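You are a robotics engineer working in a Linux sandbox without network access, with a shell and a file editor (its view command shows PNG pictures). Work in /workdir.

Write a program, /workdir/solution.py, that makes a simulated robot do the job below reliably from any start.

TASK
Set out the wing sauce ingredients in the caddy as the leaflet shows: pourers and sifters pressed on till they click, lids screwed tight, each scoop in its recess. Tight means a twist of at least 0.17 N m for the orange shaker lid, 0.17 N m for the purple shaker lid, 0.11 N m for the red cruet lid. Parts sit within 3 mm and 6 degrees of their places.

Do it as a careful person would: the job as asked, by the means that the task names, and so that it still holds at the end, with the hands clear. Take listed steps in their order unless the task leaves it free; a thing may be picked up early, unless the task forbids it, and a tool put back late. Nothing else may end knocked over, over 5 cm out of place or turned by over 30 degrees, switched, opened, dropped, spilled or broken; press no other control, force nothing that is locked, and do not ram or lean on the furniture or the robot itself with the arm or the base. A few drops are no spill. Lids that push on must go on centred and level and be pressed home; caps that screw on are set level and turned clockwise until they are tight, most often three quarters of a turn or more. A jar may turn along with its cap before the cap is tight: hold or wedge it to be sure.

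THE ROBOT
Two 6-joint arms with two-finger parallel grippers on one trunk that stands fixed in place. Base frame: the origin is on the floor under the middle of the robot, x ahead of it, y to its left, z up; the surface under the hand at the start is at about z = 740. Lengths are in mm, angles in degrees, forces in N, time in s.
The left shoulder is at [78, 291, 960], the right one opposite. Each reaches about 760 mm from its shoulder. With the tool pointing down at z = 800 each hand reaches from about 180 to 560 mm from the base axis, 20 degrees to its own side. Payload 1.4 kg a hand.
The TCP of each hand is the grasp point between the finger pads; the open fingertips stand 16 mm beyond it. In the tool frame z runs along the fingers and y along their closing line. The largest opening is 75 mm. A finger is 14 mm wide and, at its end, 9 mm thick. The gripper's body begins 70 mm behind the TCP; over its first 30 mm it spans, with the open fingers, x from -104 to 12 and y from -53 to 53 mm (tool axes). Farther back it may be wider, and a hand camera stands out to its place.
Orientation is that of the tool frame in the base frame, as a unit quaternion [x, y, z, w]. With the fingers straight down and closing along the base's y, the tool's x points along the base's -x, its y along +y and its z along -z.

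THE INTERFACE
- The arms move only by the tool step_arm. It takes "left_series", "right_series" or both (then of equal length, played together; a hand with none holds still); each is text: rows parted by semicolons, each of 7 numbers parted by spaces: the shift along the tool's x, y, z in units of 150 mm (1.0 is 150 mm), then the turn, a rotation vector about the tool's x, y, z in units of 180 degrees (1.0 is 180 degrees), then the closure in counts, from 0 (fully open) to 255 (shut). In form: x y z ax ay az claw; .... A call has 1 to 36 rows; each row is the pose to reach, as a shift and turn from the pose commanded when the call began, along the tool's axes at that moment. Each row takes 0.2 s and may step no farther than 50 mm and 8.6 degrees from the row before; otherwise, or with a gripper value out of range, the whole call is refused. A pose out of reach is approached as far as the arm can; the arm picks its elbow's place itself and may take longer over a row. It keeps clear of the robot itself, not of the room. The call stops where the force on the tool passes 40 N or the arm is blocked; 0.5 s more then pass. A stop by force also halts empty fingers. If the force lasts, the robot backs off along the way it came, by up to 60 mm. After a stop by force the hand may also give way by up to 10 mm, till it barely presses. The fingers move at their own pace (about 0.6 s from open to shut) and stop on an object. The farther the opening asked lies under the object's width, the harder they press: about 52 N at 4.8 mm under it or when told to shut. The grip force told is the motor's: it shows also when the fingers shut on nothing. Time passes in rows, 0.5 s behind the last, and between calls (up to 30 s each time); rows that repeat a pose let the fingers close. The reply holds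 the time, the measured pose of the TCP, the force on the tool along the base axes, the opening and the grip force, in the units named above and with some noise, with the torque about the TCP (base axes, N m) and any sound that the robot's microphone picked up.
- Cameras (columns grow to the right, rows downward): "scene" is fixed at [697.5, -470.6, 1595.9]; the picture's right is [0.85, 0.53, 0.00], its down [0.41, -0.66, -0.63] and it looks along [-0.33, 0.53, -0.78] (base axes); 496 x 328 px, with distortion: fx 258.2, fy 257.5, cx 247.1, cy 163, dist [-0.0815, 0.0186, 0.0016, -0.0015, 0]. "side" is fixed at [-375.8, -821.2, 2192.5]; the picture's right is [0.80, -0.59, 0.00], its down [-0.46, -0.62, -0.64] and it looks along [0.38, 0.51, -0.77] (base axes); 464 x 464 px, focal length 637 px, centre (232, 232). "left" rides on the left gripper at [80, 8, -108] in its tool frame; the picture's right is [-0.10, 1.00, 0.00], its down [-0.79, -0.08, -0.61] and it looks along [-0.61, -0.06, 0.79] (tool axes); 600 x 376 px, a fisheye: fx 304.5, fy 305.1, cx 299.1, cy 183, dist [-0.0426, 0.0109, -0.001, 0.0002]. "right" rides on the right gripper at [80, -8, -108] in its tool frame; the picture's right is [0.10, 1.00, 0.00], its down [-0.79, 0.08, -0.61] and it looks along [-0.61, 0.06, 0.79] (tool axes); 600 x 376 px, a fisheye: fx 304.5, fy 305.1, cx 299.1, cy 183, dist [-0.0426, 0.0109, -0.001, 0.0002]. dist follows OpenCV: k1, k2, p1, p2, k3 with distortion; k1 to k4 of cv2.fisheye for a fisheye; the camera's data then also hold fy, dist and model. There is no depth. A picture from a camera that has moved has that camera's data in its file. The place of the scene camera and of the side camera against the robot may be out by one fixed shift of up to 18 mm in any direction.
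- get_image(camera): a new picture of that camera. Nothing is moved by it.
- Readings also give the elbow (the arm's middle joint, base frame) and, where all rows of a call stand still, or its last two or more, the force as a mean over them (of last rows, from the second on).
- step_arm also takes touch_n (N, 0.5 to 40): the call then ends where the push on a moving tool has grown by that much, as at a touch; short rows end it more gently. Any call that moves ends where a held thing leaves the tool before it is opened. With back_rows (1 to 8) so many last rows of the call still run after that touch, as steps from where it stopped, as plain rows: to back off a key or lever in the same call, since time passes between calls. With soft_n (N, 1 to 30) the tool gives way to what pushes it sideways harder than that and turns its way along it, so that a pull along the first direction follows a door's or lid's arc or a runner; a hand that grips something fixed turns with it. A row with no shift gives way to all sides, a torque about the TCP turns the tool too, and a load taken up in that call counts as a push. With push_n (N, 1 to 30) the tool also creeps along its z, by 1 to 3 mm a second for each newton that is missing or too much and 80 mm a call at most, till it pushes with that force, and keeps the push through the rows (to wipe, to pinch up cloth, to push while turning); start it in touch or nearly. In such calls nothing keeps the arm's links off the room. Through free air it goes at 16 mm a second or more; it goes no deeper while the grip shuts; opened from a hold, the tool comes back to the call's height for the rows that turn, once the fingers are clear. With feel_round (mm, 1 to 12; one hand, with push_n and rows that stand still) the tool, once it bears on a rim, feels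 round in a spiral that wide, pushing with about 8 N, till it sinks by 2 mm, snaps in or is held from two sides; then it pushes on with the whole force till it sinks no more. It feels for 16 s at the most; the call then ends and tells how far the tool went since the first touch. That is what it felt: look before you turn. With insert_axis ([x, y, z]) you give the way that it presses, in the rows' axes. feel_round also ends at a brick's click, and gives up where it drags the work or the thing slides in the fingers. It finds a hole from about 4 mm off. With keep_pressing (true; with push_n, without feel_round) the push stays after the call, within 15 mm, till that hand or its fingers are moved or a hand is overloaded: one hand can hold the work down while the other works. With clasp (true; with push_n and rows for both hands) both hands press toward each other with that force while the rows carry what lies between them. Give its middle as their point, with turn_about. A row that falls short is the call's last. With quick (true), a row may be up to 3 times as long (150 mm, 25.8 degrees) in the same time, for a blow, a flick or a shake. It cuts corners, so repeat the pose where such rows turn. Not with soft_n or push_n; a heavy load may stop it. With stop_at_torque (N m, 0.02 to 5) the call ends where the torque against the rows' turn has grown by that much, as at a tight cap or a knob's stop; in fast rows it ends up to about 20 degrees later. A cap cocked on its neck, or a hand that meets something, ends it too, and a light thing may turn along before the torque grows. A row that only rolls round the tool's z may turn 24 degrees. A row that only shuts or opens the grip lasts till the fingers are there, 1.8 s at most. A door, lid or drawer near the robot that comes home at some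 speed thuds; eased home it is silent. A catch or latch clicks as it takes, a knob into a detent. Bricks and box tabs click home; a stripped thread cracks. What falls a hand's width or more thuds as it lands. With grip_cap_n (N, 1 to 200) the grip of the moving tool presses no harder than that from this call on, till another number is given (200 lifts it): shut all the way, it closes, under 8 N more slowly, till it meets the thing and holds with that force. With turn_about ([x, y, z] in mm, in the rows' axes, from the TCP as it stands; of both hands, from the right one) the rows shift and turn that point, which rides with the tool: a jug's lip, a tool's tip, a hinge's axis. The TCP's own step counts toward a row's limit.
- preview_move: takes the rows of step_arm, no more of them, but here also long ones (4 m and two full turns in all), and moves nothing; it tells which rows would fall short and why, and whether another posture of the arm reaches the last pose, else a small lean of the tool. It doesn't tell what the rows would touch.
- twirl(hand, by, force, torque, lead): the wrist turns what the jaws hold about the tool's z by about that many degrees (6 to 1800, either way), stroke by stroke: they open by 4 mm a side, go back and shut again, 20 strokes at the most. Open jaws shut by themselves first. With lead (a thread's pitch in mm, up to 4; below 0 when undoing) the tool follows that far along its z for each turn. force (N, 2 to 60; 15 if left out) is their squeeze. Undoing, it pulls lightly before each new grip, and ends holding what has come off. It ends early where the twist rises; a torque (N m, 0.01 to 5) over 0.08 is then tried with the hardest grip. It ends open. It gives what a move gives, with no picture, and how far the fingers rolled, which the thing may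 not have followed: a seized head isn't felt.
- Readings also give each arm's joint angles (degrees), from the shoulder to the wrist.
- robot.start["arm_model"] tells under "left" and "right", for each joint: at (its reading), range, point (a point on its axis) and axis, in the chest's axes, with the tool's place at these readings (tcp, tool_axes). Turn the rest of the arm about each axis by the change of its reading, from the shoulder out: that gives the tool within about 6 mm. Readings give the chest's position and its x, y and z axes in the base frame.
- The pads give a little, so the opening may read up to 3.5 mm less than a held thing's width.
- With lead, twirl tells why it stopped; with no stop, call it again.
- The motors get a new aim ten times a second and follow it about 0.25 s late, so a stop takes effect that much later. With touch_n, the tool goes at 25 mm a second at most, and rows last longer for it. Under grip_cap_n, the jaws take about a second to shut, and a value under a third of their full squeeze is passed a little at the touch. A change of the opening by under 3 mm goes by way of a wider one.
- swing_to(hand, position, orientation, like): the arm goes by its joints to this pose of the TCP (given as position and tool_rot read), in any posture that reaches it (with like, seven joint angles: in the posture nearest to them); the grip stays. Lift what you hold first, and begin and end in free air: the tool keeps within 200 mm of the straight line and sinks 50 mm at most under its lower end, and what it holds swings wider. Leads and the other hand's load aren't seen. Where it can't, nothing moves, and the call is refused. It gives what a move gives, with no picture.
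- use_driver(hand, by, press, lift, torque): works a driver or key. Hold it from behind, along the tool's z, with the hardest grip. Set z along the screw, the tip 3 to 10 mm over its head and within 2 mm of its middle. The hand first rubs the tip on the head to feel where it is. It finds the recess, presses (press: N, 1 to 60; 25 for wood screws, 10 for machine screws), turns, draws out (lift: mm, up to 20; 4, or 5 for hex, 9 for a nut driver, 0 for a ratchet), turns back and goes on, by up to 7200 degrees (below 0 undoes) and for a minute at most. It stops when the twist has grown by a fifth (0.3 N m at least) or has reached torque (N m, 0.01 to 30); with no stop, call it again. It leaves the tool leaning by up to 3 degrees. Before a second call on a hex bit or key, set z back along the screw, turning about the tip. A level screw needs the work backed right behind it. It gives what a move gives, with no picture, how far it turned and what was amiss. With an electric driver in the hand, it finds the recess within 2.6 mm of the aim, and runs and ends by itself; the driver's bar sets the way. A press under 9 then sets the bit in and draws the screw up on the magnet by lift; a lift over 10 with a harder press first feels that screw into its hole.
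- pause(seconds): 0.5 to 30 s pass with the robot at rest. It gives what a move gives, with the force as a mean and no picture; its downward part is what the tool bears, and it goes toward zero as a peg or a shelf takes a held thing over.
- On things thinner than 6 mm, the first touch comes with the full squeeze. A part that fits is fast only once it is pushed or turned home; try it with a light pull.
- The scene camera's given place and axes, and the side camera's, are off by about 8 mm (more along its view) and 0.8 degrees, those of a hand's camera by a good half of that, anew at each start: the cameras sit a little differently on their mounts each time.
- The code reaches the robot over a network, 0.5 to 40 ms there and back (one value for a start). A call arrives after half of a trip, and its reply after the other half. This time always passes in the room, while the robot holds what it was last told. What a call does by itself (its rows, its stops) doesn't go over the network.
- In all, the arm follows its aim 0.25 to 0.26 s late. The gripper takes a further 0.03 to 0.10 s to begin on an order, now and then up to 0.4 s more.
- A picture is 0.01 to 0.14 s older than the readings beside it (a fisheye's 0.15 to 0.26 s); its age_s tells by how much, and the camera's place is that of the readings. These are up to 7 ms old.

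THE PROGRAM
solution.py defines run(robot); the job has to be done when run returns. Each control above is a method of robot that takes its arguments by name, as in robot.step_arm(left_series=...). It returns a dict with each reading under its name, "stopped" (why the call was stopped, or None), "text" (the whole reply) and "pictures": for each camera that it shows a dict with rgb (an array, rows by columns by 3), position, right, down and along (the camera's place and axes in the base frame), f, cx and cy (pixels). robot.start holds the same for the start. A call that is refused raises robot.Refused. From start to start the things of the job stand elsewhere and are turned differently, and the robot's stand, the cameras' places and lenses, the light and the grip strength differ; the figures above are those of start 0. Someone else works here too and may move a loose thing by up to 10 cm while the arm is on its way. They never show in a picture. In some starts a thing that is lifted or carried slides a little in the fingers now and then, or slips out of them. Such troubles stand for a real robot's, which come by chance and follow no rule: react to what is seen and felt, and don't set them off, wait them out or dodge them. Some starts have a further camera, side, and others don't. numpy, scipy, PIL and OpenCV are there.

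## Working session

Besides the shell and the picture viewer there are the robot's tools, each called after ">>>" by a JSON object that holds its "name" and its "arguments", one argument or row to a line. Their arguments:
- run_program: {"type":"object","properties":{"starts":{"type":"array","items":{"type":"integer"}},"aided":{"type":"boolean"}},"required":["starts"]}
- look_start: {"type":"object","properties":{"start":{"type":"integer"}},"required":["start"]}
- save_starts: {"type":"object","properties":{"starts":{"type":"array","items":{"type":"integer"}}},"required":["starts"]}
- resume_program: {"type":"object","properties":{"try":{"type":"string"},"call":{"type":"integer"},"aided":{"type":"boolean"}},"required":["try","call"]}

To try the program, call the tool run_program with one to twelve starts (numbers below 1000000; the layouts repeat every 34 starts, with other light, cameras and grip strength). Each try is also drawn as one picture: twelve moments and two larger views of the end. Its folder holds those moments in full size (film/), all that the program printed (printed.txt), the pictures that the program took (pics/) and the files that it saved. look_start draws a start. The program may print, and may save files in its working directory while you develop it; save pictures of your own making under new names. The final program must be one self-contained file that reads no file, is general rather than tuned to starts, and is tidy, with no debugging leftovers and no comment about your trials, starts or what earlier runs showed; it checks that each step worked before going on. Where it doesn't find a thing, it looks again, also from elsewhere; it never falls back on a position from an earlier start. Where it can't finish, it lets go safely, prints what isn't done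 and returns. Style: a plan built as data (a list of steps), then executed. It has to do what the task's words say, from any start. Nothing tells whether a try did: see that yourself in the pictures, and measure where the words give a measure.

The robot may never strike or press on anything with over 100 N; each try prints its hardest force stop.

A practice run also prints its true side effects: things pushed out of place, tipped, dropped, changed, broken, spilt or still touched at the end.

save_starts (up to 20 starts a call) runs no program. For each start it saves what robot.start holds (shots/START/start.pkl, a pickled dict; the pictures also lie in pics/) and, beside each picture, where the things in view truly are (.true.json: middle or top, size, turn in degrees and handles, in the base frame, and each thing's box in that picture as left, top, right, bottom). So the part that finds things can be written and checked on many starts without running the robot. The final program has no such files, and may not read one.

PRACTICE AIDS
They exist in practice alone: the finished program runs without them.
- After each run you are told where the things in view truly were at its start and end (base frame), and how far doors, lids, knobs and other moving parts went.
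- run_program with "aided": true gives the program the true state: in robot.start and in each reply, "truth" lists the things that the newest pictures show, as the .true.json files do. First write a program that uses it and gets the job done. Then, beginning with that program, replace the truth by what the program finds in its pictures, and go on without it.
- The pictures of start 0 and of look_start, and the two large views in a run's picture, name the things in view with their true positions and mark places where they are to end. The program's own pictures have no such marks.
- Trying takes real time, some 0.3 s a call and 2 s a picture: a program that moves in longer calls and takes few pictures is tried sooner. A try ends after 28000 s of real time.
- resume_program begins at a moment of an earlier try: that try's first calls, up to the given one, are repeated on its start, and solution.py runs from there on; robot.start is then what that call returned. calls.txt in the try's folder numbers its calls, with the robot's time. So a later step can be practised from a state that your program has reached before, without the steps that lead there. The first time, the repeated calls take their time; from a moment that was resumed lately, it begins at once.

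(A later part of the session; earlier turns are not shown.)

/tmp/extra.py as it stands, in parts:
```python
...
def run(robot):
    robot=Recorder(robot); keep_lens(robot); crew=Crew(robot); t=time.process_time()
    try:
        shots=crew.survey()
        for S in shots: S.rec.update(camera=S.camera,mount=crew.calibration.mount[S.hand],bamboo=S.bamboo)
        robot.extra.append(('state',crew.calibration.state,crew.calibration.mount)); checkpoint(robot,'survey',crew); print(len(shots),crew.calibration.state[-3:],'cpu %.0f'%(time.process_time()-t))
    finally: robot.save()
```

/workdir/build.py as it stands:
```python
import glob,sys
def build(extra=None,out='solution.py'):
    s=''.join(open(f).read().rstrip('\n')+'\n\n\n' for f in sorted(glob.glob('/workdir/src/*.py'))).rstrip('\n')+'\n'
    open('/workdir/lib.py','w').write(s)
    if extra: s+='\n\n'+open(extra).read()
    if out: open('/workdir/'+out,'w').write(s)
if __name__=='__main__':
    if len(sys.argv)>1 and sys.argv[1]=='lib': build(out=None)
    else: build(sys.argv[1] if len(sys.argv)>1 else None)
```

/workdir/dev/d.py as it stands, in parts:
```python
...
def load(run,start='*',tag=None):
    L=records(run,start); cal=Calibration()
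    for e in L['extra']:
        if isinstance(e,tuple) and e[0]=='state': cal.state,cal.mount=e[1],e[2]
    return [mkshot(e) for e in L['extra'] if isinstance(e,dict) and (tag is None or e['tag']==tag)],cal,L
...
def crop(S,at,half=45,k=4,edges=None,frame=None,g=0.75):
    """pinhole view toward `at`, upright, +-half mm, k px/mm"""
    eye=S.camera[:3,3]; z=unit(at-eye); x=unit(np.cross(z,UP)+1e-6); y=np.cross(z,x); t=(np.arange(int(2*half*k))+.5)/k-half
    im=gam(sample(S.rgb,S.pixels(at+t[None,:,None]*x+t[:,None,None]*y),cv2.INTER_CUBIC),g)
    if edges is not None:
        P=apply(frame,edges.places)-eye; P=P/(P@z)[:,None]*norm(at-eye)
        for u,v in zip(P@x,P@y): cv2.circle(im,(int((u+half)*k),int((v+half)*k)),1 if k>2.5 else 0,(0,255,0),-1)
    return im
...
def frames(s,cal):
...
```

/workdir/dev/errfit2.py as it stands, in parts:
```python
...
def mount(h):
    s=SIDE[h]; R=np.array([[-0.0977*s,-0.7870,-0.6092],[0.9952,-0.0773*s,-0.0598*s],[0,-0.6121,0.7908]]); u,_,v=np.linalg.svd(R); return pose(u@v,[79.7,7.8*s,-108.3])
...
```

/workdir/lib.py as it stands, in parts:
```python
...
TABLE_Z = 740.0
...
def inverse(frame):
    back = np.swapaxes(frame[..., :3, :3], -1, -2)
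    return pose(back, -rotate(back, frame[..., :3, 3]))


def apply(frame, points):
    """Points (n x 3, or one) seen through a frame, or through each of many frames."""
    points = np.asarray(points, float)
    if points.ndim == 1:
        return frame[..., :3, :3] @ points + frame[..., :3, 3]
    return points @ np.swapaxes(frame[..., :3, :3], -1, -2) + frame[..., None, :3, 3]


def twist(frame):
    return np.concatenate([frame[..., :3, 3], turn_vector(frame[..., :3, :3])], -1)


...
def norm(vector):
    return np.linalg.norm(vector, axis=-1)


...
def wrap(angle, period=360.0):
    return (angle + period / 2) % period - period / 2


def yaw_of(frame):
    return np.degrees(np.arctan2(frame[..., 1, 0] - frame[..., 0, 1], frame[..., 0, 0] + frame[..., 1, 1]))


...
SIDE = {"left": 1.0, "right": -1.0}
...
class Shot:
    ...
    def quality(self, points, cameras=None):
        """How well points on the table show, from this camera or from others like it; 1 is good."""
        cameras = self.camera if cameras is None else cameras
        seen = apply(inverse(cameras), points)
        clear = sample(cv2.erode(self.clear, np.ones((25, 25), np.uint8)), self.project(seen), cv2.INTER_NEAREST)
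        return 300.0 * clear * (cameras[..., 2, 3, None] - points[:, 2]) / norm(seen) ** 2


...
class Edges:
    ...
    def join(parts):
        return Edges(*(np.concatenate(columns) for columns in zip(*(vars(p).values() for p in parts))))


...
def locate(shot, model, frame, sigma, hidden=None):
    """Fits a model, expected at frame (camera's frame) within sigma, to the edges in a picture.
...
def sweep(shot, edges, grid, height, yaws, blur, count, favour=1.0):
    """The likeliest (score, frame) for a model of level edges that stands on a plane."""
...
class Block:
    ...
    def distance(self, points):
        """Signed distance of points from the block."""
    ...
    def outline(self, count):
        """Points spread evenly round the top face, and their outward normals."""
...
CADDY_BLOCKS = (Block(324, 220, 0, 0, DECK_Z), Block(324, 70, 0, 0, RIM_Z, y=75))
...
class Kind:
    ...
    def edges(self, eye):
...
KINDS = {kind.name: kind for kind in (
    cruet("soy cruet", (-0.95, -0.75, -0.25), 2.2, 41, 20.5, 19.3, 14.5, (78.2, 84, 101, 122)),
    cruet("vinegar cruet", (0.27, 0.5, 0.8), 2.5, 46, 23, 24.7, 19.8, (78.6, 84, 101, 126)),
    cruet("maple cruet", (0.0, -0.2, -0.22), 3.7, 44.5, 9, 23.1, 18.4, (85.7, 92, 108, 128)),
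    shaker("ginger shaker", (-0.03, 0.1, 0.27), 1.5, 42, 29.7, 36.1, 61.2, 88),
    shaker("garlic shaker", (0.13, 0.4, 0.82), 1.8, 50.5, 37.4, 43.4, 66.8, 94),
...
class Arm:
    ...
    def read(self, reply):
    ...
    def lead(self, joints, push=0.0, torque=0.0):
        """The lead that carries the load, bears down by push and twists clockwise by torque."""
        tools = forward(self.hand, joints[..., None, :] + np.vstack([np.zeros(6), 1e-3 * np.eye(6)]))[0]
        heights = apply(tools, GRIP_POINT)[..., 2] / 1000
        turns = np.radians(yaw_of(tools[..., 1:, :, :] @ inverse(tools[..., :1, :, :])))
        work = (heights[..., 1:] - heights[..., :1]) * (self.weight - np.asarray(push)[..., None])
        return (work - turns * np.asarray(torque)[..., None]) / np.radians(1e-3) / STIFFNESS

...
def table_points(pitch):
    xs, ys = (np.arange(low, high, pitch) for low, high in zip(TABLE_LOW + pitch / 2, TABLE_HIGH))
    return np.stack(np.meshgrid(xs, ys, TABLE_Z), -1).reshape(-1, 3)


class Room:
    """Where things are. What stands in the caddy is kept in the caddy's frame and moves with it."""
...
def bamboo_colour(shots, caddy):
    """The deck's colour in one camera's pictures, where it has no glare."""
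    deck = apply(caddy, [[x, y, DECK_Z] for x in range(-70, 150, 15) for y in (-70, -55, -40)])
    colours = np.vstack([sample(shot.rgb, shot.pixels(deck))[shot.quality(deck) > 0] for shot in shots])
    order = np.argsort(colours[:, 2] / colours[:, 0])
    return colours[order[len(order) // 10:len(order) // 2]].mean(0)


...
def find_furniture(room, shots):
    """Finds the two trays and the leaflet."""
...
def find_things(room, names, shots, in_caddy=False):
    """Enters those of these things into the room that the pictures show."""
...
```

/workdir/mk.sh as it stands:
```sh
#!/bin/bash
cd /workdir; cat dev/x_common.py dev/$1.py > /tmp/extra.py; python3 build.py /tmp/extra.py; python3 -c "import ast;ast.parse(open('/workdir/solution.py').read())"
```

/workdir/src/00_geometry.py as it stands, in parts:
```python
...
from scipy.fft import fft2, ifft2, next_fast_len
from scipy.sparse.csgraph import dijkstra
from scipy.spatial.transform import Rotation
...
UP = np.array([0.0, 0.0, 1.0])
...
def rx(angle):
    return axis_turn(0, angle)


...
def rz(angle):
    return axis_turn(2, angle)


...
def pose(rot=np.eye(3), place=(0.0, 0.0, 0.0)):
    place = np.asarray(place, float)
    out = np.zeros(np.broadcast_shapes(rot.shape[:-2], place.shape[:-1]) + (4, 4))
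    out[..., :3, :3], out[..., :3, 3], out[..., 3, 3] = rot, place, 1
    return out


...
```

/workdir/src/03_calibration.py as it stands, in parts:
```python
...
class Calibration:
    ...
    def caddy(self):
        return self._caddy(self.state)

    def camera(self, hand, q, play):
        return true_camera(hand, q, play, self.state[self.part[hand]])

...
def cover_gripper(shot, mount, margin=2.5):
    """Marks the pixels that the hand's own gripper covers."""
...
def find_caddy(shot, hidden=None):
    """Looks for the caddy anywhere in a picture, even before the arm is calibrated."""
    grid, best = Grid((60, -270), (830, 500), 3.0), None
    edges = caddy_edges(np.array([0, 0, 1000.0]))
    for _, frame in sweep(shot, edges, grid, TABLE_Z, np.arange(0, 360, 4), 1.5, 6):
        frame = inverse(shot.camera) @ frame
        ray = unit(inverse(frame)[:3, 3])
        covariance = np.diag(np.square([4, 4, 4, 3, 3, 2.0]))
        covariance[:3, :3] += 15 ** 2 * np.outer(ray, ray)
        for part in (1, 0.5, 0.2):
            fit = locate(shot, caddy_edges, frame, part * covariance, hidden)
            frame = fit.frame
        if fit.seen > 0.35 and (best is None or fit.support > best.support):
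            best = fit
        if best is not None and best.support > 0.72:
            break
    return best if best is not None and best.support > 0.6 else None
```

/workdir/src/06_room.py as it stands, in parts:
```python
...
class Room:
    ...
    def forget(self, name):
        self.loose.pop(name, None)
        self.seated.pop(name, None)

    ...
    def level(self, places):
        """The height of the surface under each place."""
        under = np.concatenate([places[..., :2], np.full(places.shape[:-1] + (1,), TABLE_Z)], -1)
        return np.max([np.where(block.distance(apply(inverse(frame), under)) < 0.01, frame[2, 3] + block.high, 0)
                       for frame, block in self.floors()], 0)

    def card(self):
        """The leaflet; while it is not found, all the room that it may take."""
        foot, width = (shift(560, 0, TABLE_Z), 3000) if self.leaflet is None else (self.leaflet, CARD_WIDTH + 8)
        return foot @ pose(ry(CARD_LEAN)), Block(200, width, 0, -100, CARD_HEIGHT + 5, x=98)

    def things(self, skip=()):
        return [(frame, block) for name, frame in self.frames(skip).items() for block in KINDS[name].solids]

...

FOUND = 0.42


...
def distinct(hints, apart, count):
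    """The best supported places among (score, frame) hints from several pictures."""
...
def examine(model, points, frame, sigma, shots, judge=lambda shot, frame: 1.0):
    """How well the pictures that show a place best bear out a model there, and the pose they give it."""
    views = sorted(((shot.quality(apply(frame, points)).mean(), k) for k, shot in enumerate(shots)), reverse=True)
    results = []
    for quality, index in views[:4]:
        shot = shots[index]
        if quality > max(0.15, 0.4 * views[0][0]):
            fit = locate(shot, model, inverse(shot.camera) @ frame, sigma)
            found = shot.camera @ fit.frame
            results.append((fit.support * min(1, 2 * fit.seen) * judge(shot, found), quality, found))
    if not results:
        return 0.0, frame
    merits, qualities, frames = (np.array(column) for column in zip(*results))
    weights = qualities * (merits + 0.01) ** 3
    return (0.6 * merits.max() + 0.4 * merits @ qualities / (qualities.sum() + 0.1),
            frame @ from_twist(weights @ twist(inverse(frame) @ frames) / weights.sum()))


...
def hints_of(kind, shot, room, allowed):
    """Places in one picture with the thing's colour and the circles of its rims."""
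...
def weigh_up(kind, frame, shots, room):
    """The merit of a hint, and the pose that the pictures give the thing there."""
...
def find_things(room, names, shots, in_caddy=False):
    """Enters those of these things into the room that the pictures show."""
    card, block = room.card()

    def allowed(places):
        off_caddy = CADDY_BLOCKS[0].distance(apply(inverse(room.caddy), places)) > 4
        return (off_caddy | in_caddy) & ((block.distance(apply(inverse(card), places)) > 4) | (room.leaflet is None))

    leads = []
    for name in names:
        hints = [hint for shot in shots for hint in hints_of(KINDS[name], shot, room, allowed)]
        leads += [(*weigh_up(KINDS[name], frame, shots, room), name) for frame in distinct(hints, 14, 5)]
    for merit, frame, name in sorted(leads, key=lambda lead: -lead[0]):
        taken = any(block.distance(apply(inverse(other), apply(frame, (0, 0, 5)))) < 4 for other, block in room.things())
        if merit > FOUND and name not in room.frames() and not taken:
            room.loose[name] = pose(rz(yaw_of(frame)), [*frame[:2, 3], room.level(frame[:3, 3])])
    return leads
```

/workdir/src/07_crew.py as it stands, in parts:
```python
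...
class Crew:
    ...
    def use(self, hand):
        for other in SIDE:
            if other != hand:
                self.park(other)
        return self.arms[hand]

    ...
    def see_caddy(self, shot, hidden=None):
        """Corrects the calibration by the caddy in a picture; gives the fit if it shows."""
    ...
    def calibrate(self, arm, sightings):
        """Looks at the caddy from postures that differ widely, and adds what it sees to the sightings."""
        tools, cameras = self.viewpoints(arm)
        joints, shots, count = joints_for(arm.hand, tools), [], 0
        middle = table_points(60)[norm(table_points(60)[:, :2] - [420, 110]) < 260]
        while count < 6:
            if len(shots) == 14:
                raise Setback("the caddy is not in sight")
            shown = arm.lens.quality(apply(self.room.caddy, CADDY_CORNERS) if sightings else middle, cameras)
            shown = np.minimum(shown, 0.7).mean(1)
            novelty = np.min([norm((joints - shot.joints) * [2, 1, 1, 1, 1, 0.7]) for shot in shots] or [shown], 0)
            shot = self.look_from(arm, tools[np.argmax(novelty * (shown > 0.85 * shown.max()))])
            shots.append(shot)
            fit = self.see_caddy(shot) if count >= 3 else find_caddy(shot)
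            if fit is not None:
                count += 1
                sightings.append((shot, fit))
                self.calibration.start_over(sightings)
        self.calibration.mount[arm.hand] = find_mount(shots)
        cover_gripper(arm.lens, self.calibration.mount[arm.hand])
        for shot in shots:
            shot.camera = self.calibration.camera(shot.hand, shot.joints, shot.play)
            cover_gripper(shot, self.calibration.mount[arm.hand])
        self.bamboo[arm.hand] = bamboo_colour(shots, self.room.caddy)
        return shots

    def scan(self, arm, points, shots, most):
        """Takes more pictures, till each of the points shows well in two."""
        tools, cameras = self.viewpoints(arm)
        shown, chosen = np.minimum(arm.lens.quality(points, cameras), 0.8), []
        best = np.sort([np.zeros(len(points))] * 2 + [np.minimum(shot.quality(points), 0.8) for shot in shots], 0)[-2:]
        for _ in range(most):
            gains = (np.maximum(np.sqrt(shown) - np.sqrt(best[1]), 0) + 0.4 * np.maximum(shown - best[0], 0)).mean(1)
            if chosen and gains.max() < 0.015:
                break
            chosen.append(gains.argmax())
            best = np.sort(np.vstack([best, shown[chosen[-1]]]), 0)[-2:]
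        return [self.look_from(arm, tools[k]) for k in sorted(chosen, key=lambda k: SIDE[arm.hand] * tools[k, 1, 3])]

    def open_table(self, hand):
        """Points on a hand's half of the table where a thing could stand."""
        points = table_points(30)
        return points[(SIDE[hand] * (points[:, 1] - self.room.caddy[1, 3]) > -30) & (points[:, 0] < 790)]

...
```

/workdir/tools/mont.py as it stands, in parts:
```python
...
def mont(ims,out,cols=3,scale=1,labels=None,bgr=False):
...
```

```bash
cd /workdir; python3 - <<'E'
p='src/03_calibration.py'; s=open(p).read()
s=s.replace('''    for _, frame in sweep(shot, edges, grid, TABLE_Z, np.arange(0, 360, 4), 1.5, 6):
''','''    hints = [hint for error in (-44, -22, 0, 22, 44)
             for hint in sweep(shot, edges, grid, TABLE_Z + error, np.arange(0, 360, 4), 1.5, 3)]
    for _, frame in sorted(hints, key=lambda hint: -hint[0])[:6]:
''')
open(p,'w').write(s)
p='src/07_crew.py'; s=open(p).read()
s=s.replace('''            fit = self.see_caddy(shot) if count >= 3 else find_caddy(shot)
''','''            fit = (count >= 2 and self.see_caddy(shot)) or find_caddy(shot)
''')
s=s.replace('''        for shot in shots:
            shot.camera = self.calibration.camera(shot.hand, shot.joints, shot.play)
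            cover_gripper(shot, self.calibration.mount[arm.hand])
        self.bamboo[arm.hand] = bamboo_colour(shots, self.room.caddy)
        return shots
''','''        self.bring_up_to_date(shots)
        self.bamboo[arm.hand] = bamboo_colour(shots, self.room.caddy)
        return shots

    def bring_up_to_date(self, shots):
        for shot in shots:
            shot.camera = self.calibration.camera(shot.hand, shot.joints, shot.play)
            shot.bamboo = self.bamboo.get(shot.hand)
            cover_gripper(shot, self.calibration.mount[shot.hand])
''')
s=s.replace("cameras), 0.8), []","cameras), 0.7), []").replace("shot.quality(points), 0.8)","shot.quality(points), 0.7)")
a=s.index("    def open_table")
s=s[:a]+'''    def open_table(self, hand, beyond=0):
        """Points on a hand's half of the table round the caddy, but not on it."""
        points = table_points(30)
        ahead, aside = (points - self.room.caddy[:3, 3])[:, :2].T * [[1], [SIDE[hand]]]
        off_caddy = CADDY_BLOCKS[0].distance(apply(inverse(self.room.caddy), points)) > 0
        return points[off_caddy & (np.abs(ahead - 45) < 265 + beyond) & (aside > -30) & (aside < 530 + beyond)]

    def survey(self):
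        """Calibrates both arms and finds all that stands on the table."""
        sightings, shots = [], []
        for hand in ("right", "left"):
            arm = self.use(hand)
            shots += self.calibrate(arm, sightings)
            self.bring_up_to_date(shots)
            shots += self.scan(arm, self.open_table(hand), shots, 6)
        self.bring_up_to_date(shots)
        return shots
'''
open(p,'w').write(s)
E
./mk.sh x10
```

```text
(no output)
```

>>> {"name": "run_program", "arguments": {
  "starts": [1,3,8,19,20,26,29,33],
  "aided": true
}}

```text
start 1: the program ran to its end; ended at 126 s after 68 calls; force stops 0; side effects: none; picture: runs/029_start1/film.png
truly, at the start (base frame, mm): bamboo caddy middle [500.0, 10.0, 757.0], turned -90.0 degrees; soy cruet middle [735.0, 318.0, 801.0], turned -6.0 degrees; vinegar cruet middle [360.0, 335.0, 807.0], turned 131.0 degrees; ginger shaker middle [425.0, 256.0, 788.0], turned -78.0 degrees; garlic shaker middle [474.0, 486.0, 787.0], turned -159.0 degrees; maple cruet middle [555.0, 268.0, 808.0], turned 77.0 degrees; half tablespoon scoop middle [437.0, -223.0, 752.0], turned -90.0 degrees; half teaspoon scoop middle [406.0, -393.0, 752.0], turned 84.0 degrees; teaspoon scoop middle [436.0, -277.0, 752.0], turned -90.0 degrees; tablespoon scoop middle [569.0, -312.0, 754.0], turned -95.0 degrees; blue pourer middle [403.0, -467.0, 754.0], turned -47.0 degrees; beige pourer middle [644.0, -166.0, 754.0], turned 79.0 degrees; yellow sifter middle [710.0, -413.0, 745.0], turned 82.0 degrees; orange shaker lid middle [580.0, -464.0, 750.0], turned 64.0 degrees; white sifter middle [714.0, -284.0, 745.0], turned 174.0 degrees; purple shaker lid middle [339.0, -37.0, 750.0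], turned -124.0 degrees
truly, at the end (base frame, mm): bamboo caddy middle [500.0, 10.0, 757.0], turned -90.0 degrees; soy cruet middle [735.0, 318.0, 801.0], turned -6.0 degrees; vinegar cruet middle [360.0, 335.0, 807.0], turned 131.0 degrees; ginger shaker middle [425.0, 256.0, 788.0], turned -78.0 degrees; garlic shaker middle [474.0, 486.0, 787.0], turned -159.0 degrees; maple cruet middle [555.0, 268.0, 808.0], turned 77.0 degrees; half tablespoon scoop middle [437.0, -223.0, 752.0], turned -90.0 degrees; half teaspoon scoop middle [406.0, -393.0, 752.0], turned 84.0 degrees; teaspoon scoop middle [436.0, -277.0, 752.0], turned -90.0 degrees; tablespoon scoop middle [569.0, -312.0, 754.0], turned -95.0 degrees; blue pourer middle [403.0, -467.0, 754.0], turned -47.0 degrees; beige pourer middle [644.0, -166.0, 754.0], turned 79.0 degrees; yellow sifter middle [710.0, -413.0, 745.0], turned 82.0 degrees; orange shaker lid middle [580.0, -464.0, 750.0], turned 64.0 degrees; white sifter middle [714.0, -284.0, 745.0], turned 174.0 degrees; purple shaker lid middle [339.0, -37.0, 750.0], turned -124.0 degrees
CK 68 survey
22 [500.44  20.91 -88.74] cpu 19

start 3: the program ran to its end; ended at 126 s after 68 calls; force stops 0; side effects: none; picture: runs/029_start3/film.png
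truly, at the start (base frame, mm): bamboo caddy middle [526.0, 48.0, 757.0], turned 86.0 degrees; soy cruet middle [671.0, 568.0, 801.0], turned 19.0 degrees; vinegar cruet middle [604.0, 406.0, 807.0], turned -65.0 degrees; ginger shaker middle [461.0, 306.0, 788.0], turned 150.0 degrees; garlic shaker middle [535.0, 538.0, 787.0], turned 178.0 degrees; maple cruet middle [543.0, 290.0, 808.0], turned -67.0 degrees; half tablespoon scoop middle [437.0, -173.0, 752.0], turned -90.0 degrees; half teaspoon scoop middle [547.0, -422.0, 748.0], turned -92.0 degrees; teaspoon scoop middle [605.0, -251.0, 752.0], turned 83.0 degrees; tablespoon scoop middle [439.0, -283.0, 754.0], turned -90.0 degrees; blue pourer middle [378.0, -433.0, 754.0], turned -59.0 degrees; beige pourer middle [366.0, -23.0, 754.0], turned 125.0 degrees; yellow sifter middle [315.0, -216.0, 745.0], turned -103.0 degrees; orange shaker lid middle [639.0, -174.0, 754.0], turned -17.0 degrees; white sifter middle [566.0, -330.0, 749.0], turned 179.0 degrees; purple shaker lid middle [720.0, -246.0, 750.0], turned 75.0 degrees
truly, at the end (base frame, mm): bamboo caddy middle [526.0, 48.0, 757.0], turned 86.0 degrees; soy cruet middle [671.0, 568.0, 801.0], turned 19.0 degrees; vinegar cruet middle [604.0, 406.0, 807.0], turned -65.0 degrees; ginger shaker middle [461.0, 306.0, 788.0], turned 150.0 degrees; garlic shaker middle [535.0, 538.0, 787.0], turned 178.0 degrees; maple cruet middle [543.0, 290.0, 808.0], turned -67.0 degrees; half tablespoon scoop middle [437.0, -173.0, 752.0], turned -90.0 degrees; half teaspoon scoop middle [547.0, -422.0, 748.0], turned -92.0 degrees; teaspoon scoop middle [605.0, -251.0, 752.0], turned 83.0 degrees; tablespoon scoop middle [439.0, -283.0, 754.0], turned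 -90.0 degrees; blue pourer middle [378.0, -433.0, 754.0], turned -59.0 degrees; beige pourer middle [366.0, -23.0, 754.0], turned 125.0 degrees; yellow sifter middle [315.0, -216.0, 745.0], turned -103.0 degrees; orange shaker lid middle [639.0, -174.0, 754.0], turned -17.0 degrees; white sifter middle [566.0, -330.0, 749.0], turned 179.0 degrees; purple shaker lid middle [720.0, -246.0, 750.0], turned 75.0 degrees
CK 68 survey
22 [521.2   49.94  86.36] cpu 21

start 8: the program ran to its end; ended at 139 s after 70 calls; force stops 0; side effects: none; picture: runs/029_start8/film.png
truly, at the start (base frame, mm): bamboo caddy middle [487.0, 65.0, 757.0], turned -180.0 degrees; soy cruet middle [425.0, 548.0, 801.0], turned -84.0 degrees; vinegar cruet middle [535.0, 441.0, 807.0], turned -81.0 degrees; ginger shaker middle [514.0, 306.0, 788.0], turned -179.0 degrees; garlic shaker middle [388.0, 420.0, 791.0], turned 138.0 degrees; maple cruet middle [635.0, 334.0, 808.0], turned -22.0 degrees; half tablespoon scoop middle [437.0, -173.0, 752.0], turned -90.0 degrees; half teaspoon scoop middle [326.0, -123.0, 748.0], turned -172.0 degrees; teaspoon scoop middle [436.0, -227.0, 752.0], turned -90.0 degrees; tablespoon scoop middle [445.0, -427.0, 750.0], turned -109.0 degrees; blue pourer middle [609.0, -411.0, 754.0], turned -67.0 degrees; beige pourer middle [627.0, -187.0, 758.0], turned -104.0 degrees; yellow sifter middle [554.0, -413.0, 745.0], turned 85.0 degrees; orange shaker lid middle [717.0, -232.0, 750.0], turned 22.0 degrees; white sifter middle [470.0, -101.0, 745.0], turned -105.0 degrees; purple shaker lid middle [557.0, -100.0, 750.0], turned -118.0 degrees
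truly, at the end (base frame, mm): bamboo caddy middle [487.0, 65.0, 757.0], turned -180.0 degrees; soy cruet middle [425.0, 548.0, 801.0], turned -84.0 degrees; vinegar cruet middle [535.0, 441.0, 807.0], turned -81.0 degrees; ginger shaker middle [514.0, 306.0, 788.0], turned -179.0 degrees; garlic shaker middle [388.0, 420.0, 791.0], turned 138.0 degrees; maple cruet middle [635.0, 334.0, 808.0], turned -22.0 degrees; half tablespoon scoop middle [437.0, -173.0, 752.0], turned -90.0 degrees; half teaspoon scoop middle [326.0, -123.0, 748.0], turned -172.0 degrees; teaspoon scoop middle [436.0, -227.0, 752.0], turned -90.0 degrees; tablespoon scoop middle [445.0, -427.0, 750.0], turned -109.0 degrees; blue pourer middle [609.0, -411.0, 754.0], turned -67.0 degrees; beige pourer middle [627.0, -187.0, 758.0], turned -104.0 degrees; yellow sifter middle [554.0, -413.0, 745.0], turned 85.0 degrees; orange shaker lid middle [717.0, -232.0, 750.0], turned 22.0 degrees; white sifter middle [470.0, -101.0, 745.0], turned -105.0 degrees; purple shaker lid middle [557.0, -100.0, 750.0], turned -118.0 degrees
CK 70 survey
22 [471.58  71.84 181.28] cpu 20

start 19: the program ran to its end; ended at 115 s after 68 calls; force stops 0; side effects: none; picture: runs/029_start19/film.png
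truly, at the start (base frame, mm): bamboo caddy middle [483.0, 112.0, 757.0], turned -91.0 degrees; soy cruet middle [409.0, 350.0, 805.0], turned 86.0 degrees; vinegar cruet middle [521.0, 589.0, 803.0], turned 3.0 degrees; ginger shaker middle [517.0, 364.0, 788.0], turned 53.0 degrees; garlic shaker middle [489.0, 483.0, 791.0], turned -167.0 degrees; maple cruet middle [598.0, 421.0, 808.0], turned 60.0 degrees; half tablespoon scoop middle [437.0, -123.0, 752.0], turned -90.0 degrees; half teaspoon scoop middle [435.0, -287.0, 752.0], turned -90.0 degrees; teaspoon scoop middle [326.0, -58.0, 748.0], turned 10.0 degrees; tablespoon scoop middle [439.0, -233.0, 754.0], turned -90.0 degrees; blue pourer middle [495.0, -359.0, 754.0], turned -81.0 degrees; beige pourer middle [718.0, -331.0, 754.0], turned 126.0 degrees; yellow sifter middle [655.0, -353.0, 745.0], turned 37.0 degrees; orange shaker lid middle [700.0, -201.0, 750.0], turned 57.0 degrees; white sifter middle [645.0, 45.0, 745.0], turned 50.0 degrees; purple shaker lid middle [661.0, -38.0, 750.0], turned 142.0 degrees
truly, at the end (base frame, mm): bamboo caddy middle [483.0, 112.0, 757.0], turned -91.0 degrees; soy cruet middle [409.0, 350.0, 805.0], turned 86.0 degrees; vinegar cruet middle [521.0, 589.0, 803.0], turned 3.0 degrees; ginger shaker middle [517.0, 364.0, 788.0], turned 53.0 degrees; garlic shaker middle [489.0, 483.0, 791.0], turned -167.0 degrees; maple cruet middle [598.0, 421.0, 808.0], turned 60.0 degrees; half tablespoon scoop middle [437.0, -123.0, 752.0], turned -90.0 degrees; half teaspoon scoop middle [435.0, -287.0, 752.0], turned -90.0 degrees; teaspoon scoop middle [326.0, -58.0, 748.0], turned 10.0 degrees; tablespoon scoop middle [439.0, -233.0, 754.0], turned -90.0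 degrees; blue pourer middle [495.0, -359.0, 754.0], turned -81.0 degrees; beige pourer middle [718.0, -331.0, 754.0], turned 126.0 degrees; yellow sifter middle [655.0, -353.0, 745.0], turned 37.0 degrees; orange shaker lid middle [700.0, -201.0, 750.0], turned 57.0 degrees; white sifter middle [645.0, 45.0, 745.0], turned 50.0 degrees; purple shaker lid middle [661.0, -38.0, 750.0], turned 142.0 degrees
CK 68 survey
22 [494.52 114.14 -91.29] cpu 19

start 20: the program ran to its end; ended at 125 s after 72 calls; force stops 0; side effects: none; picture: runs/029_start20/film.png
truly, at the start (base frame, mm): bamboo caddy middle [431.0, 163.0, 757.0], turned -79.0 degrees; soy cruet middle [476.0, 491.0, 805.0], turned 16.0 degrees; vinegar cruet middle [414.0, 542.0, 807.0], turned 93.0 degrees; ginger shaker middle [613.0, 172.0, 784.0], turned -117.0 degrees; garlic shaker middle [560.0, 660.0, 787.0], turned 20.0 degrees; maple cruet middle [359.0, 437.0, 808.0], turned -77.0 degrees; half tablespoon scoop middle [387.0, -73.0, 752.0], turned -90.0 degrees; half teaspoon scoop middle [385.0, -237.0, 752.0], turned -90.0 degrees; teaspoon scoop middle [486.0, -302.0, 748.0], turned -74.0 degrees; tablespoon scoop middle [389.0, -183.0, 754.0], turned -90.0 degrees; blue pourer middle [659.0, -88.0, 754.0], turned -138.0 degrees; beige pourer middle [513.0, -181.0, 758.0], turned 87.0 degrees; yellow sifter middle [321.0, -307.0, 745.0], turned -19.0 degrees; orange shaker lid middle [598.0, -300.0, 750.0], turned 16.0 degrees; white sifter middle [674.0, -164.0, 745.0], turned -163.0 degrees; purple shaker lid middle [618.0, 96.0, 750.0], turned 89.0 degrees
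truly, at the end (base frame, mm): bamboo caddy middle [431.0, 163.0, 757.0], turned -79.0 degrees; soy cruet middle [476.0, 491.0, 805.0], turned 16.0 degrees; vinegar cruet middle [414.0, 542.0, 807.0], turned 93.0 degrees; ginger shaker middle [613.0, 172.0, 784.0], turned -117.0 degrees; garlic shaker middle [560.0, 660.0, 787.0], turned 20.0 degrees; maple cruet middle [359.0, 437.0, 808.0], turned -77.0 degrees; half tablespoon scoop middle [387.0, -73.0, 752.0], turned -90.0 degrees; half teaspoon scoop middle [385.0, -237.0, 752.0], turned -90.0 degrees; teaspoon scoop middle [486.0, -302.0, 748.0], turned -74.0 degrees; tablespoon scoop middle [389.0, -183.0, 754.0], turned -90.0 degrees; blue pourer middle [659.0, -88.0, 754.0], turned -138.0 degrees; beige pourer middle [513.0, -181.0, 758.0], turned 87.0 degrees; yellow sifter middle [321.0, -307.0, 745.0], turned -19.0 degrees; orange shaker lid middle [598.0, -300.0, 750.0], turned 16.0 degrees; white sifter middle [674.0, -164.0, 745.0], turned -163.0 degrees; purple shaker lid middle [618.0, 96.0, 750.0], turned 89.0 degrees
CK 72 survey
23 [437.81 162.5  -79.93] cpu 23

start 26: the program ran to its end; ended at 128 s after 71 calls; force stops 0; side effects: none; picture: runs/029_start26/film.png
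truly, at the start (base frame, mm): bamboo caddy middle [485.0, 74.0, 757.0], turned -89.0 degrees; soy cruet middle [727.0, 315.0, 801.0], turned 168.0 degrees; vinegar cruet middle [525.0, 443.0, 807.0], turned 166.0 degrees; ginger shaker middle [422.0, 426.0, 788.0], turned 113.0 degrees; garlic shaker middle [393.0, 561.0, 787.0], turned -6.0 degrees; maple cruet middle [658.0, 18.0, 804.0], turned 76.0 degrees; half tablespoon scoop middle [437.0, -173.0, 752.0], turned -90.0 degrees; half teaspoon scoop middle [517.0, -436.0, 741.0], turned -29.0 degrees; teaspoon scoop middle [436.0, -227.0, 752.0], turned -90.0 degrees; tablespoon scoop middle [391.0, -407.0, 750.0], turned 78.0 degrees; blue pourer middle [683.0, -66.0, 754.0], turned 164.0 degrees; beige pourer middle [600.0, -258.0, 758.0], turned -63.0 degrees; yellow sifter middle [325.0, -217.0, 745.0], turned -143.0 degrees; orange shaker lid middle [723.0, -331.0, 750.0], turned 50.0 degrees; white sifter middle [601.0, -162.0, 749.0], turned -164.0 degrees; purple shaker lid middle [714.0, -232.0, 750.0], turned -8.0 degrees
truly, at the end (base frame, mm): bamboo caddy middle [485.0, 74.0, 757.0], turned -89.0 degrees; soy cruet middle [727.0, 315.0, 801.0], turned 168.0 degrees; vinegar cruet middle [525.0, 443.0, 807.0], turned 166.0 degrees; ginger shaker middle [422.0, 426.0, 788.0], turned 113.0 degrees; garlic shaker middle [393.0, 561.0, 787.0], turned -6.0 degrees; maple cruet middle [658.0, 18.0, 804.0], turned 76.0 degrees; half tablespoon scoop middle [437.0, -173.0, 752.0], turned -90.0 degrees; half teaspoon scoop middle [517.0, -436.0, 741.0], turned -29.0 degrees; teaspoon scoop middle [436.0, -227.0, 752.0], turned -90.0 degrees; tablespoon scoop middle [391.0, -407.0, 750.0], turned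 78.0 degrees; blue pourer middle [683.0, -66.0, 754.0], turned 164.0 degrees; beige pourer middle [600.0, -258.0, 758.0], turned -63.0 degrees; yellow sifter middle [325.0, -217.0, 745.0], turned -143.0 degrees; orange shaker lid middle [723.0, -331.0, 750.0], turned 50.0 degrees; white sifter middle [601.0, -162.0, 749.0], turned -164.0 degrees; purple shaker lid middle [714.0, -232.0, 750.0], turned -8.0 degrees
CK 71 survey
23 [491.48  72.43 -89.53] cpu 20

start 29: the program ran to its end; ended at 123 s after 72 calls; force stops 0; side effects: none; picture: runs/029_start29/film.png
truly, at the start (base frame, mm): bamboo caddy middle [450.0, 160.0, 757.0], turned -90.0 degrees; soy cruet middle [656.0, 603.0, 801.0], turned 102.0 degrees; vinegar cruet middle [342.0, 618.0, 803.0], turned 92.0 degrees; ginger shaker middle [298.0, 68.0, 784.0], turned 79.0 degrees; garlic shaker middle [371.0, 517.0, 791.0], turned -15.0 degrees; maple cruet middle [515.0, 403.0, 808.0], turned 88.0 degrees; half tablespoon scoop middle [387.0, -73.0, 752.0], turned -90.0 degrees; half teaspoon scoop middle [507.0, -293.0, 751.0], turned -122.0 degrees; teaspoon scoop middle [386.0, -127.0, 752.0], turned -90.0 degrees; tablespoon scoop middle [664.0, -230.0, 750.0], turned -8.0 degrees; blue pourer middle [333.0, -294.0, 754.0], turned -156.0 degrees; beige pourer middle [618.0, 129.0, 754.0], turned -60.0 degrees; yellow sifter middle [432.0, -179.0, 749.0], turned 108.0 degrees; orange shaker lid middle [617.0, 191.0, 750.0], turned -166.0 degrees; white sifter middle [618.0, 59.0, 745.0], turned 23.0 degrees; purple shaker lid middle [570.0, -78.0, 754.0], turned -90.0 degrees
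truly, at the end (base frame, mm): bamboo caddy middle [450.0, 160.0, 757.0], turned -90.0 degrees; soy cruet middle [656.0, 603.0, 801.0], turned 102.0 degrees; vinegar cruet middle [342.0, 618.0, 803.0], turned 92.0 degrees; ginger shaker middle [298.0, 68.0, 784.0], turned 79.0 degrees; garlic shaker middle [371.0, 517.0, 791.0], turned -15.0 degrees; maple cruet middle [515.0, 403.0, 808.0], turned 88.0 degrees; half tablespoon scoop middle [387.0, -73.0, 752.0], turned -90.0 degrees; half teaspoon scoop middle [507.0, -293.0, 751.0], turned -122.0 degrees; teaspoon scoop middle [386.0, -127.0, 752.0], turned -90.0 degrees; tablespoon scoop middle [664.0, -230.0, 750.0], turned -8.0 degrees; blue pourer middle [333.0, -294.0, 754.0], turned -156.0 degrees; beige pourer middle [618.0, 129.0, 754.0], turned -60.0 degrees; yellow sifter middle [432.0, -179.0, 749.0], turned 108.0 degrees; orange shaker lid middle [617.0, 191.0, 750.0], turned -166.0 degrees; white sifter middle [618.0, 59.0, 745.0], turned 23.0 degrees; purple shaker lid middle [570.0, -78.0, 754.0], turned -90.0 degrees
CK 72 survey
23 [455.12 150.79 -91.34] cpu 22

start 33: the program ran to its end; ended at 122 s after 71 calls; force stops 0; side effects: none; picture: runs/029_start33/film.png
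truly, at the start (base frame, mm): bamboo caddy middle [496.0, 181.0, 757.0], turned 166.0 degrees; soy cruet middle [322.0, 520.0, 801.0], turned 0.0 degrees; vinegar cruet middle [596.0, 573.0, 807.0], turned -140.0 degrees; ginger shaker middle [437.0, 411.0, 788.0], turned 141.0 degrees; garlic shaker middle [692.0, 429.0, 787.0], turned 174.0 degrees; maple cruet middle [546.0, 411.0, 808.0], turned -102.0 degrees; half tablespoon scoop middle [437.0, -73.0, 752.0], turned -90.0 degrees; half teaspoon scoop middle [462.0, -143.0, 752.0], turned -78.0 degrees; teaspoon scoop middle [480.0, -289.0, 748.0], turned 92.0 degrees; tablespoon scoop middle [715.0, -150.0, 750.0], turned 142.0 degrees; blue pourer middle [630.0, -81.0, 758.0], turned 71.0 degrees; beige pourer middle [416.0, -10.0, 754.0], turned -167.0 degrees; yellow sifter middle [369.0, -123.0, 749.0], turned 7.0 degrees; orange shaker lid middle [716.0, -279.0, 750.0], turned -51.0 degrees; white sifter middle [498.0, -213.0, 749.0], turned -23.0 degrees; purple shaker lid middle [617.0, -158.0, 754.0], turned -107.0 degrees
truly, at the end (base frame, mm): bamboo caddy middle [496.0, 181.0, 757.0], turned 166.0 degrees; soy cruet middle [322.0, 520.0, 801.0], turned 0.0 degrees; vinegar cruet middle [596.0, 573.0, 807.0], turned -140.0 degrees; ginger shaker middle [437.0, 411.0, 788.0], turned 141.0 degrees; garlic shaker middle [692.0, 429.0, 787.0], turned 174.0 degrees; maple cruet middle [546.0, 411.0, 808.0], turned -102.0 degrees; half tablespoon scoop middle [437.0, -73.0, 752.0], turned -90.0 degrees; half teaspoon scoop middle [462.0, -143.0, 752.0], turned -78.0 degrees; teaspoon scoop middle [480.0, -289.0, 748.0], turned 92.0 degrees; tablespoon scoop middle [715.0, -150.0, 750.0], turned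 142.0 degrees; blue pourer middle [630.0, -81.0, 758.0], turned 71.0 degrees; beige pourer middle [416.0, -10.0, 754.0], turned -167.0 degrees; yellow sifter middle [369.0, -123.0, 749.0], turned 7.0 degrees; orange shaker lid middle [716.0, -279.0, 750.0], turned -51.0 degrees; white sifter middle [498.0, -213.0, 749.0], turned -23.0 degrees; purple shaker lid middle [617.0, -158.0, 754.0], turned -107.0 degrees
CK 71 survey
22 [503.56 166.4  164.43] cpu 19
```

```bash
cd /workdir; cat > dev/det.py <<'E'
from d import *
def survey(run,s):
    shots,cal,_=load(run,s)
    for S in shots: S.camera=cal.camera(S.hand,S.joints,S.play)
    for h in SIDE:
        b=bamboo_colour([S for S in shots if S.hand==h][:6],cal.caddy)
        for S in shots:
            if S.hand==h: S.bamboo=b
    return shots,cal
def detect(run,s,show=False):
    shots,cal=survey(run,s); F=frames(s,cal); room=Room(cal); leads=[]
    import lib; w=lib.weigh_up
    def spy(kind,*a): r=w(kind,*a); leads.append((r[0],r[1],kind.name)); return r
    lib.weigh_up=spy
    t=time.time(); find_furniture(room,shots); t1=time.time(); find_things(room,list(KINDS),shots); t2=time.time(); lib.weigh_up=w
    out=[f'start {s} {t1-t:.0f}s {t2-t1:.0f}s trays {len(room.trays)} leaf {None if room.leaflet is None else twist(room.leaflet)[[0,1,5]].round()}']; line=''
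    for n,k in KINDS.items():
        ref=F.get(n,room.loose.get(n)); L=[(m,norm(f[:2,3]-ref[:2,3]) if ref is not None else 99,f) for m,f,nn in leads if nn==n]
        good=max([m for m,dd,f in L if dd<20],default=0); bad=max([m for m,dd,f in L if dd>=20],default=0)
        err=norm(room.loose[n][:2,3]-ref[:2,3]) if n in room.loose else 999; dy=wrap(yaw_of(room.loose[n])-yaw_of(ref),k.period) if k.period and n in room.loose else 0
        line+=f'{good*100:2.0f}/{bad*100:2.0f}({err:2.0f}) '
        if err>18 or abs(dy)>8: out.append(f'   !! {n} err {err:.0f} yaw {dy:.0f} true {None if ref is None else ref[:3,3]}')
    out.insert(1,line); pickle.dump((cal.state,cal.mount,room.loose,room.trays,room.leaflet),open(f'/workdir/dev/rooms/{s%34}.pkl','wb')); return '\n'.join(out)
def job(a): return detect(*a)
if __name__=='__main__':
    import multiprocessing as mp; cv2.setNumThreads(1)
    jobs=[tuple(map(int,a.split(':'))) for a in sys.argv[1:]] or [(28,s) for s in (0,4,32)]+[(29,s) for s in (1,3,8,19,20,26,29,33)]
    print('soy       vinegar   maple     ginger    garlic    blue      beige     yellow    white     red       orange    purple    1/2tsp    tsp       1/2tbsp   tbsp')
    with mp.Pool(2) as p:
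        for r in p.imap(job,jobs): print(r,flush=True)
E
./py <<'E'
import cProfile,pstats,det; cv2.setNumThreads(1)
cProfile.run("print(det.detect(29,1))",'/tmp/p'); pstats.Stats('/tmp/p').sort_stats('cumtime').print_stats(22)
E
```

```text
start 1 12s 67s trays 2 leaf [685.  69.   1.]
68/35( 3) 67/42( 1) 71/30( 3) 61/36( 1) 59/38( 3) 74/33( 1) 77/41( 0) 86/37( 1) 86/52( 1) 82/37( 0) 84/41( 1) 86/37( 1) 65/65( 1) 67/63( 2) 66/56( 1) 72/45( 2) 
Mon Dec 21 12:56:02 2026    /tmp/p

         5946597 function calls (5941097 primitive calls) in 78.709 seconds

   Ordered by: cumulative time
   List reduced from 579 to 22 due to restriction <22>

   ncalls  tottime  percall  cumtime  percall filename:lineno(function)
      2/1    0.000    0.000   78.827   78.827 {built-in method builtins.exec}
        1    0.001    0.001   78.827   78.827 <string>:1(<module>)
        1    0.001    0.001   78.826   78.826 /workdir/dev/det.py:10(detect)
        1    0.006    0.006   66.616   66.616 /workdir/lib.py:1318(find_things)
       80    0.001    0.000   40.133    0.502 /workdir/dev/det.py:13(spy)
       80    0.020    0.000   40.132    0.502 /workdir/lib.py:1298(weigh_up)
       96    0.019    0.000   34.928    0.364 /workdir/lib.py:1249(examine)
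      361    0.411    0.001   33.309    0.092 /workdir/lib.py:355(locate)
      501    3.195    0.006   27.861    0.056 /workdir/lib.py:427(sweep)
      352    0.289    0.001   26.222    0.074 /workdir/lib.py:1287(hints_of)
      361    1.449    0.004   22.238    0.062 /workdir/lib.py:330(search)
     4410    5.316    0.001   20.021    0.005 /workdir/lib.py:302(edge_strength)
        1    0.046    0.046   11.533   11.533 /workdir/lib.py:1267(find_furniture)
    19780    9.494    0.000    9.494    0.000 {built-in method scipy.fft._pocketfft.pypocketfft.c2c}
    18147    7.553    0.000    7.553    0.000 {remap}
      694    1.127    0.002    7.402    0.011 /workdir/lib.py:247(slopes)
     1805    0.050    0.000    7.236    0.004 /workdir/lib.py:364(in_view)
```

```bash
cd /workdir; python3 - <<'E'
p='src/00_geometry.py'; s=open(p).read()
s=s.replace("from scipy.sparse.csgraph","from scipy.optimize import linear_sum_assignment\nfrom scipy.sparse.csgraph")
open(p,'w').write(s)
p='src/06_room.py'; s=open(p).read()
s=s.replace("FOUND = 0.42\n","FOUND, SURE = 0.42, 0.64\n")
s=s.replace('''        shot = shots[index]
        if quality > max''','''        shot = shots[index]
        if len(results) == 2 and max(results[0][0], results[1][0]) < 0.3:
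            break
        if quality > max''')
a=s.index("    leads = []\n")
s=s[:a]+'''    leads, places = [], []
    for row, name in enumerate(names):
        kind = KINDS[name]
        for hint in distinct([hint for shot in shots for hint in hints_of(kind, shot, room, allowed)], 14, 6):
            merit, frame = weigh_up(kind, hint, shots, room)
            heart = room.stand(kind, frame)[:3, 3] + 5 * UP
            if merit > FOUND and all(block.distance(apply(inverse(at), heart)) > 4 for at, block in room.things(names)):
                column = next((k for k, place in enumerate(places) if norm(place - heart) < 22), len(places))
                places[column:column + 1] = [heart]
                leads.append((merit, row, column, frame))
                if merit > SURE and kind.family != "scoop":
                    break
    merits, frames = np.zeros((len(names), len(places))), {}
    for merit, row, column, frame in sorted(leads, key=lambda lead: lead[0]):
        merits[row, column], frames[row, column] = merit - FOUND / 2, frame
    for row, column in zip(*linear_sum_assignment(merits, maximize=True)):
        if (row, column) in frames:
            room.put(names[row], frames[row, column])
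'''
s=s.replace('''    def card(self):''','''    def stand(self, kind, frame):
        """A measured pose, set on the surface under it. Only a scoop may lie aslant."""
        pitch = np.degrees(np.arcsin(frame[2, 1])) if kind.family == "scoop" else 0.0
        return pose(rz(yaw_of(frame)) @ rx(pitch), [*frame[:2, 3], self.level(frame[:3, 3])])

    def put(self, name, frame):
        self.forget(name)
        self.loose[name] = self.stand(KINDS[name], frame)

    def card(self):''')
open(p,'w').write(s)
E
python3 build.py lib; cd dev; time OMP_NUM_THREADS=1 python3 det.py
```

```text
soy       vinegar   maple     ginger    garlic    blue      beige     yellow    white     red       orange    purple    1/2tsp    tsp       1/2tbsp   tbsp
start 0 14s 46s trays 2 leaf [616. 121.  -0.]
72/ 0( 3) 71/ 0( 3) 70/ 0( 6) 65/ 0( 5) 66/40( 7) 67/ 0( 2) 72/ 0( 1) 77/ 0( 2) 80/ 0( 2) 73/ 0( 0) 86/ 0( 2) 84/ 0( 2) 69/52( 2) 60/60( 2) 68/53( 4) 58/42( 4) 
start 4 13s 50s trays 2 leaf [672. 234.  -3.]
70/ 0( 0) 69/ 0( 1)  0/23(999) 62/37( 1) 62/32( 4) 69/ 0( 1) 67/ 0( 3) 84/ 0( 2) 78/ 0( 2) 75/ 0( 0) 86/ 0( 0) 79/ 0( 0) 72/58( 1) 66/57( 3) 63/56( 1) 68/49( 1) 
   !! maple cruet err 999 yaw 0 true [751.39 500.2  740.  ]
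start 32 11s 53s trays 2 leaf [729. 187.  -3.]
66/ 0( 7) 67/ 0( 1)  0/30(999)  0/33(999)  0/31(999) 69/ 0( 7) 72/ 0( 5) 84/ 0( 4) 87/ 0( 3) 69/ 0( 0) 92/ 0( 2) 84/ 0( 3) 72/60( 5) 65/63( 3) 65/56( 4) 75/51( 4) 
   !! maple cruet err 999 yaw 0 true [643.03 431.91 744.  ]
   !! ginger shaker err 999 yaw 0 true [423.59 399.51 744.  ]
   !! garlic shaker err 999 yaw 0 true [426.37 495.48 744.  ]
start 1 9s 44s trays 2 leaf [685.  69.   1.]
68/ 0( 3) 67/ 0( 1) 71/ 0( 3) 61/35( 1) 59/38( 3) 74/ 0( 1) 77/ 0( 0) 86/ 0( 1) 86/ 0( 1) 82/ 0( 0) 84/ 0( 1) 86/ 0( 1) 65/65( 1) 67/63( 2) 66/56( 1) 72/45( 2) 
start 3 9s 52s trays 2 leaf [708.  91.   2.]
63/22( 3) 69/ 0( 2)  0/26(999) 45/27( 2) 62/31( 4) 69/ 0( 3) 67/ 0( 1) 85/ 0( 1) 78/ 0( 2) 73/ 0( 0) 90/ 0( 3) 81/ 0( 2) 70/64( 3) 74/59( 1) 72/60( 2) 71/51( 3) 
   !! maple cruet err 999 yaw 0 true [536.67 292.05 744.  ]
   !! ginger shaker err 2 yaw 40 true [454.57 307.53 744.  ]
start 8 10s 52s trays 2 leaf [697.  82.  -3.]
65/ 0( 6) 57/36( 5) 68/28( 7) 43/33( 1)  0/33(999) 72/ 0( 4) 79/ 0( 2) 71/ 0( 5) 78/ 0( 1) 69/ 0( 0) 82/ 0( 2) 91/ 0( 1) 71/60( 2) 63/59( 2) 69/57( 1) 76/51( 4) 
   !! ginger shaker err 1 yaw 23 true [493.17 313.39 744.  ]
   !! garlic shaker err 999 yaw 0 true [364.65 424.54 744.  ]
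start 19 9s 50s trays 2 leaf [737.  94.   1.]
68/ 0( 3) 70/ 0( 4) 70/ 0( 5) 60/34( 2) 39/41(999) 74/ 0( 7) 71/ 0( 8) 84/ 0( 9) 83/ 0( 4) 80/ 0( 0) 86/ 0( 6) 89/ 0( 6) 65/61( 5) 71/54( 2) 64/55( 4) 69/45( 5) 
   !! garlic shaker err 999 yaw 0 true [502.41 485.11 744.  ]
start 20 11s 53s trays 2 leaf [257. 178.  -1.]
66/ 0( 2) 66/ 0( 3) 71/ 0( 1)  0/30(999) 61/36( 5) 72/ 0( 5) 77/ 0( 2) 81/ 0( 2) 84/ 0( 2) 67/ 0( 0) 82/ 0( 4) 87/ 0( 2) 69/57( 3) 68/55( 5) 75/55( 2) 77/42( 3) 
   !! ginger shaker err 999 yaw 0 true [619.93 168.55 740.  ]
start 26 9s 54s trays 2 leaf [732.  54.   0.]
69/ 0( 5) 74/ 0( 2)  0/25(999) 64/38( 4)  0/45(999) 68/ 0( 4) 73/ 0( 4) 81/ 0( 3) 77/ 0( 2) 72/ 0( 0) 89/ 0( 5) 81/ 0( 5) 67/57( 9) 64/54( 3) 70/58( 3) 70/48( 6) 
   !! maple cruet err 999 yaw 0 true [663.96  14.84 740.  ]
   !! garlic shaker err 999 yaw 0 true [403.99 560.26 740.  ]
start 29 11s 55s trays 2 leaf [684. 106.   2.]
65/ 0(10) 69/ 0( 2) 76/ 0( 5) 62/30( 2) 64/35( 1) 77/ 0( 2) 74/ 0( 3) 83/ 0( 2) 81/ 0( 1) 67/ 0( 0) 87/ 0( 4) 84/ 0( 3) 69/63( 5) 71/58( 2) 75/62( 2) 74/51( 3) 
start 33 12s 48s trays 2 leaf [749. 126.  -2.]
66/ 0( 2) 70/ 0( 3) 63/43( 5) 56/39( 3) 61/31( 6) 70/31( 5) 65/ 0( 1) 79/ 0( 1) 70/ 0( 0) 62/34( 0) 78/ 0( 2) 79/ 0( 2) 66/56( 2) 64/56( 1) 69/58( 2) 69/43( 4) 
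   !! ginger shaker err 3 yaw 12 true [450.87 397.93 744.  ]
real	6m2.270s
user	11m6.188s
sys	0m7.542s
```

```bash
cd /workdir; ./py <<'E'
import det; ims=[]; lab=[]
for run,s,n in ((28,4,'maple cruet'),(28,32,'maple cruet'),(28,32,'ginger shaker'),(28,32,'garlic shaker'),(29,3,'maple cruet'),(29,8,'garlic shaker'),(29,19,'garlic shaker'),(29,20,'ginger shaker'),(29,26,'maple cruet'),(29,26,'garlic shaker')):
    shots,cal=det.survey(run,s); F=frames(s,cal)[n]; k=KINDS[n]; P=apply(F,np.vstack([b.outline(6)[0] for b,_,_,_ in k.drawn]))
    for S in sorted(shots,key=lambda S:-S.quality(P).mean())[:4]:
        f=locate(S,k.edges,inverse(S.camera)@F,[5,5,3,.4,.4,4]); W=S.camera@f.frame
        ims.append(crop(S,apply(F,[0,0,k.top/2]),85,1.25,k.edges(apply(inverse(W),S.camera[:3,3])),W)); lab.append('%d q%.2f s%.2f'%(s,S.quality(P).mean(),f.support))
mont(ims,'/workdir/view/a.png',8,1,lab)
E
```

```text
(no output)
```

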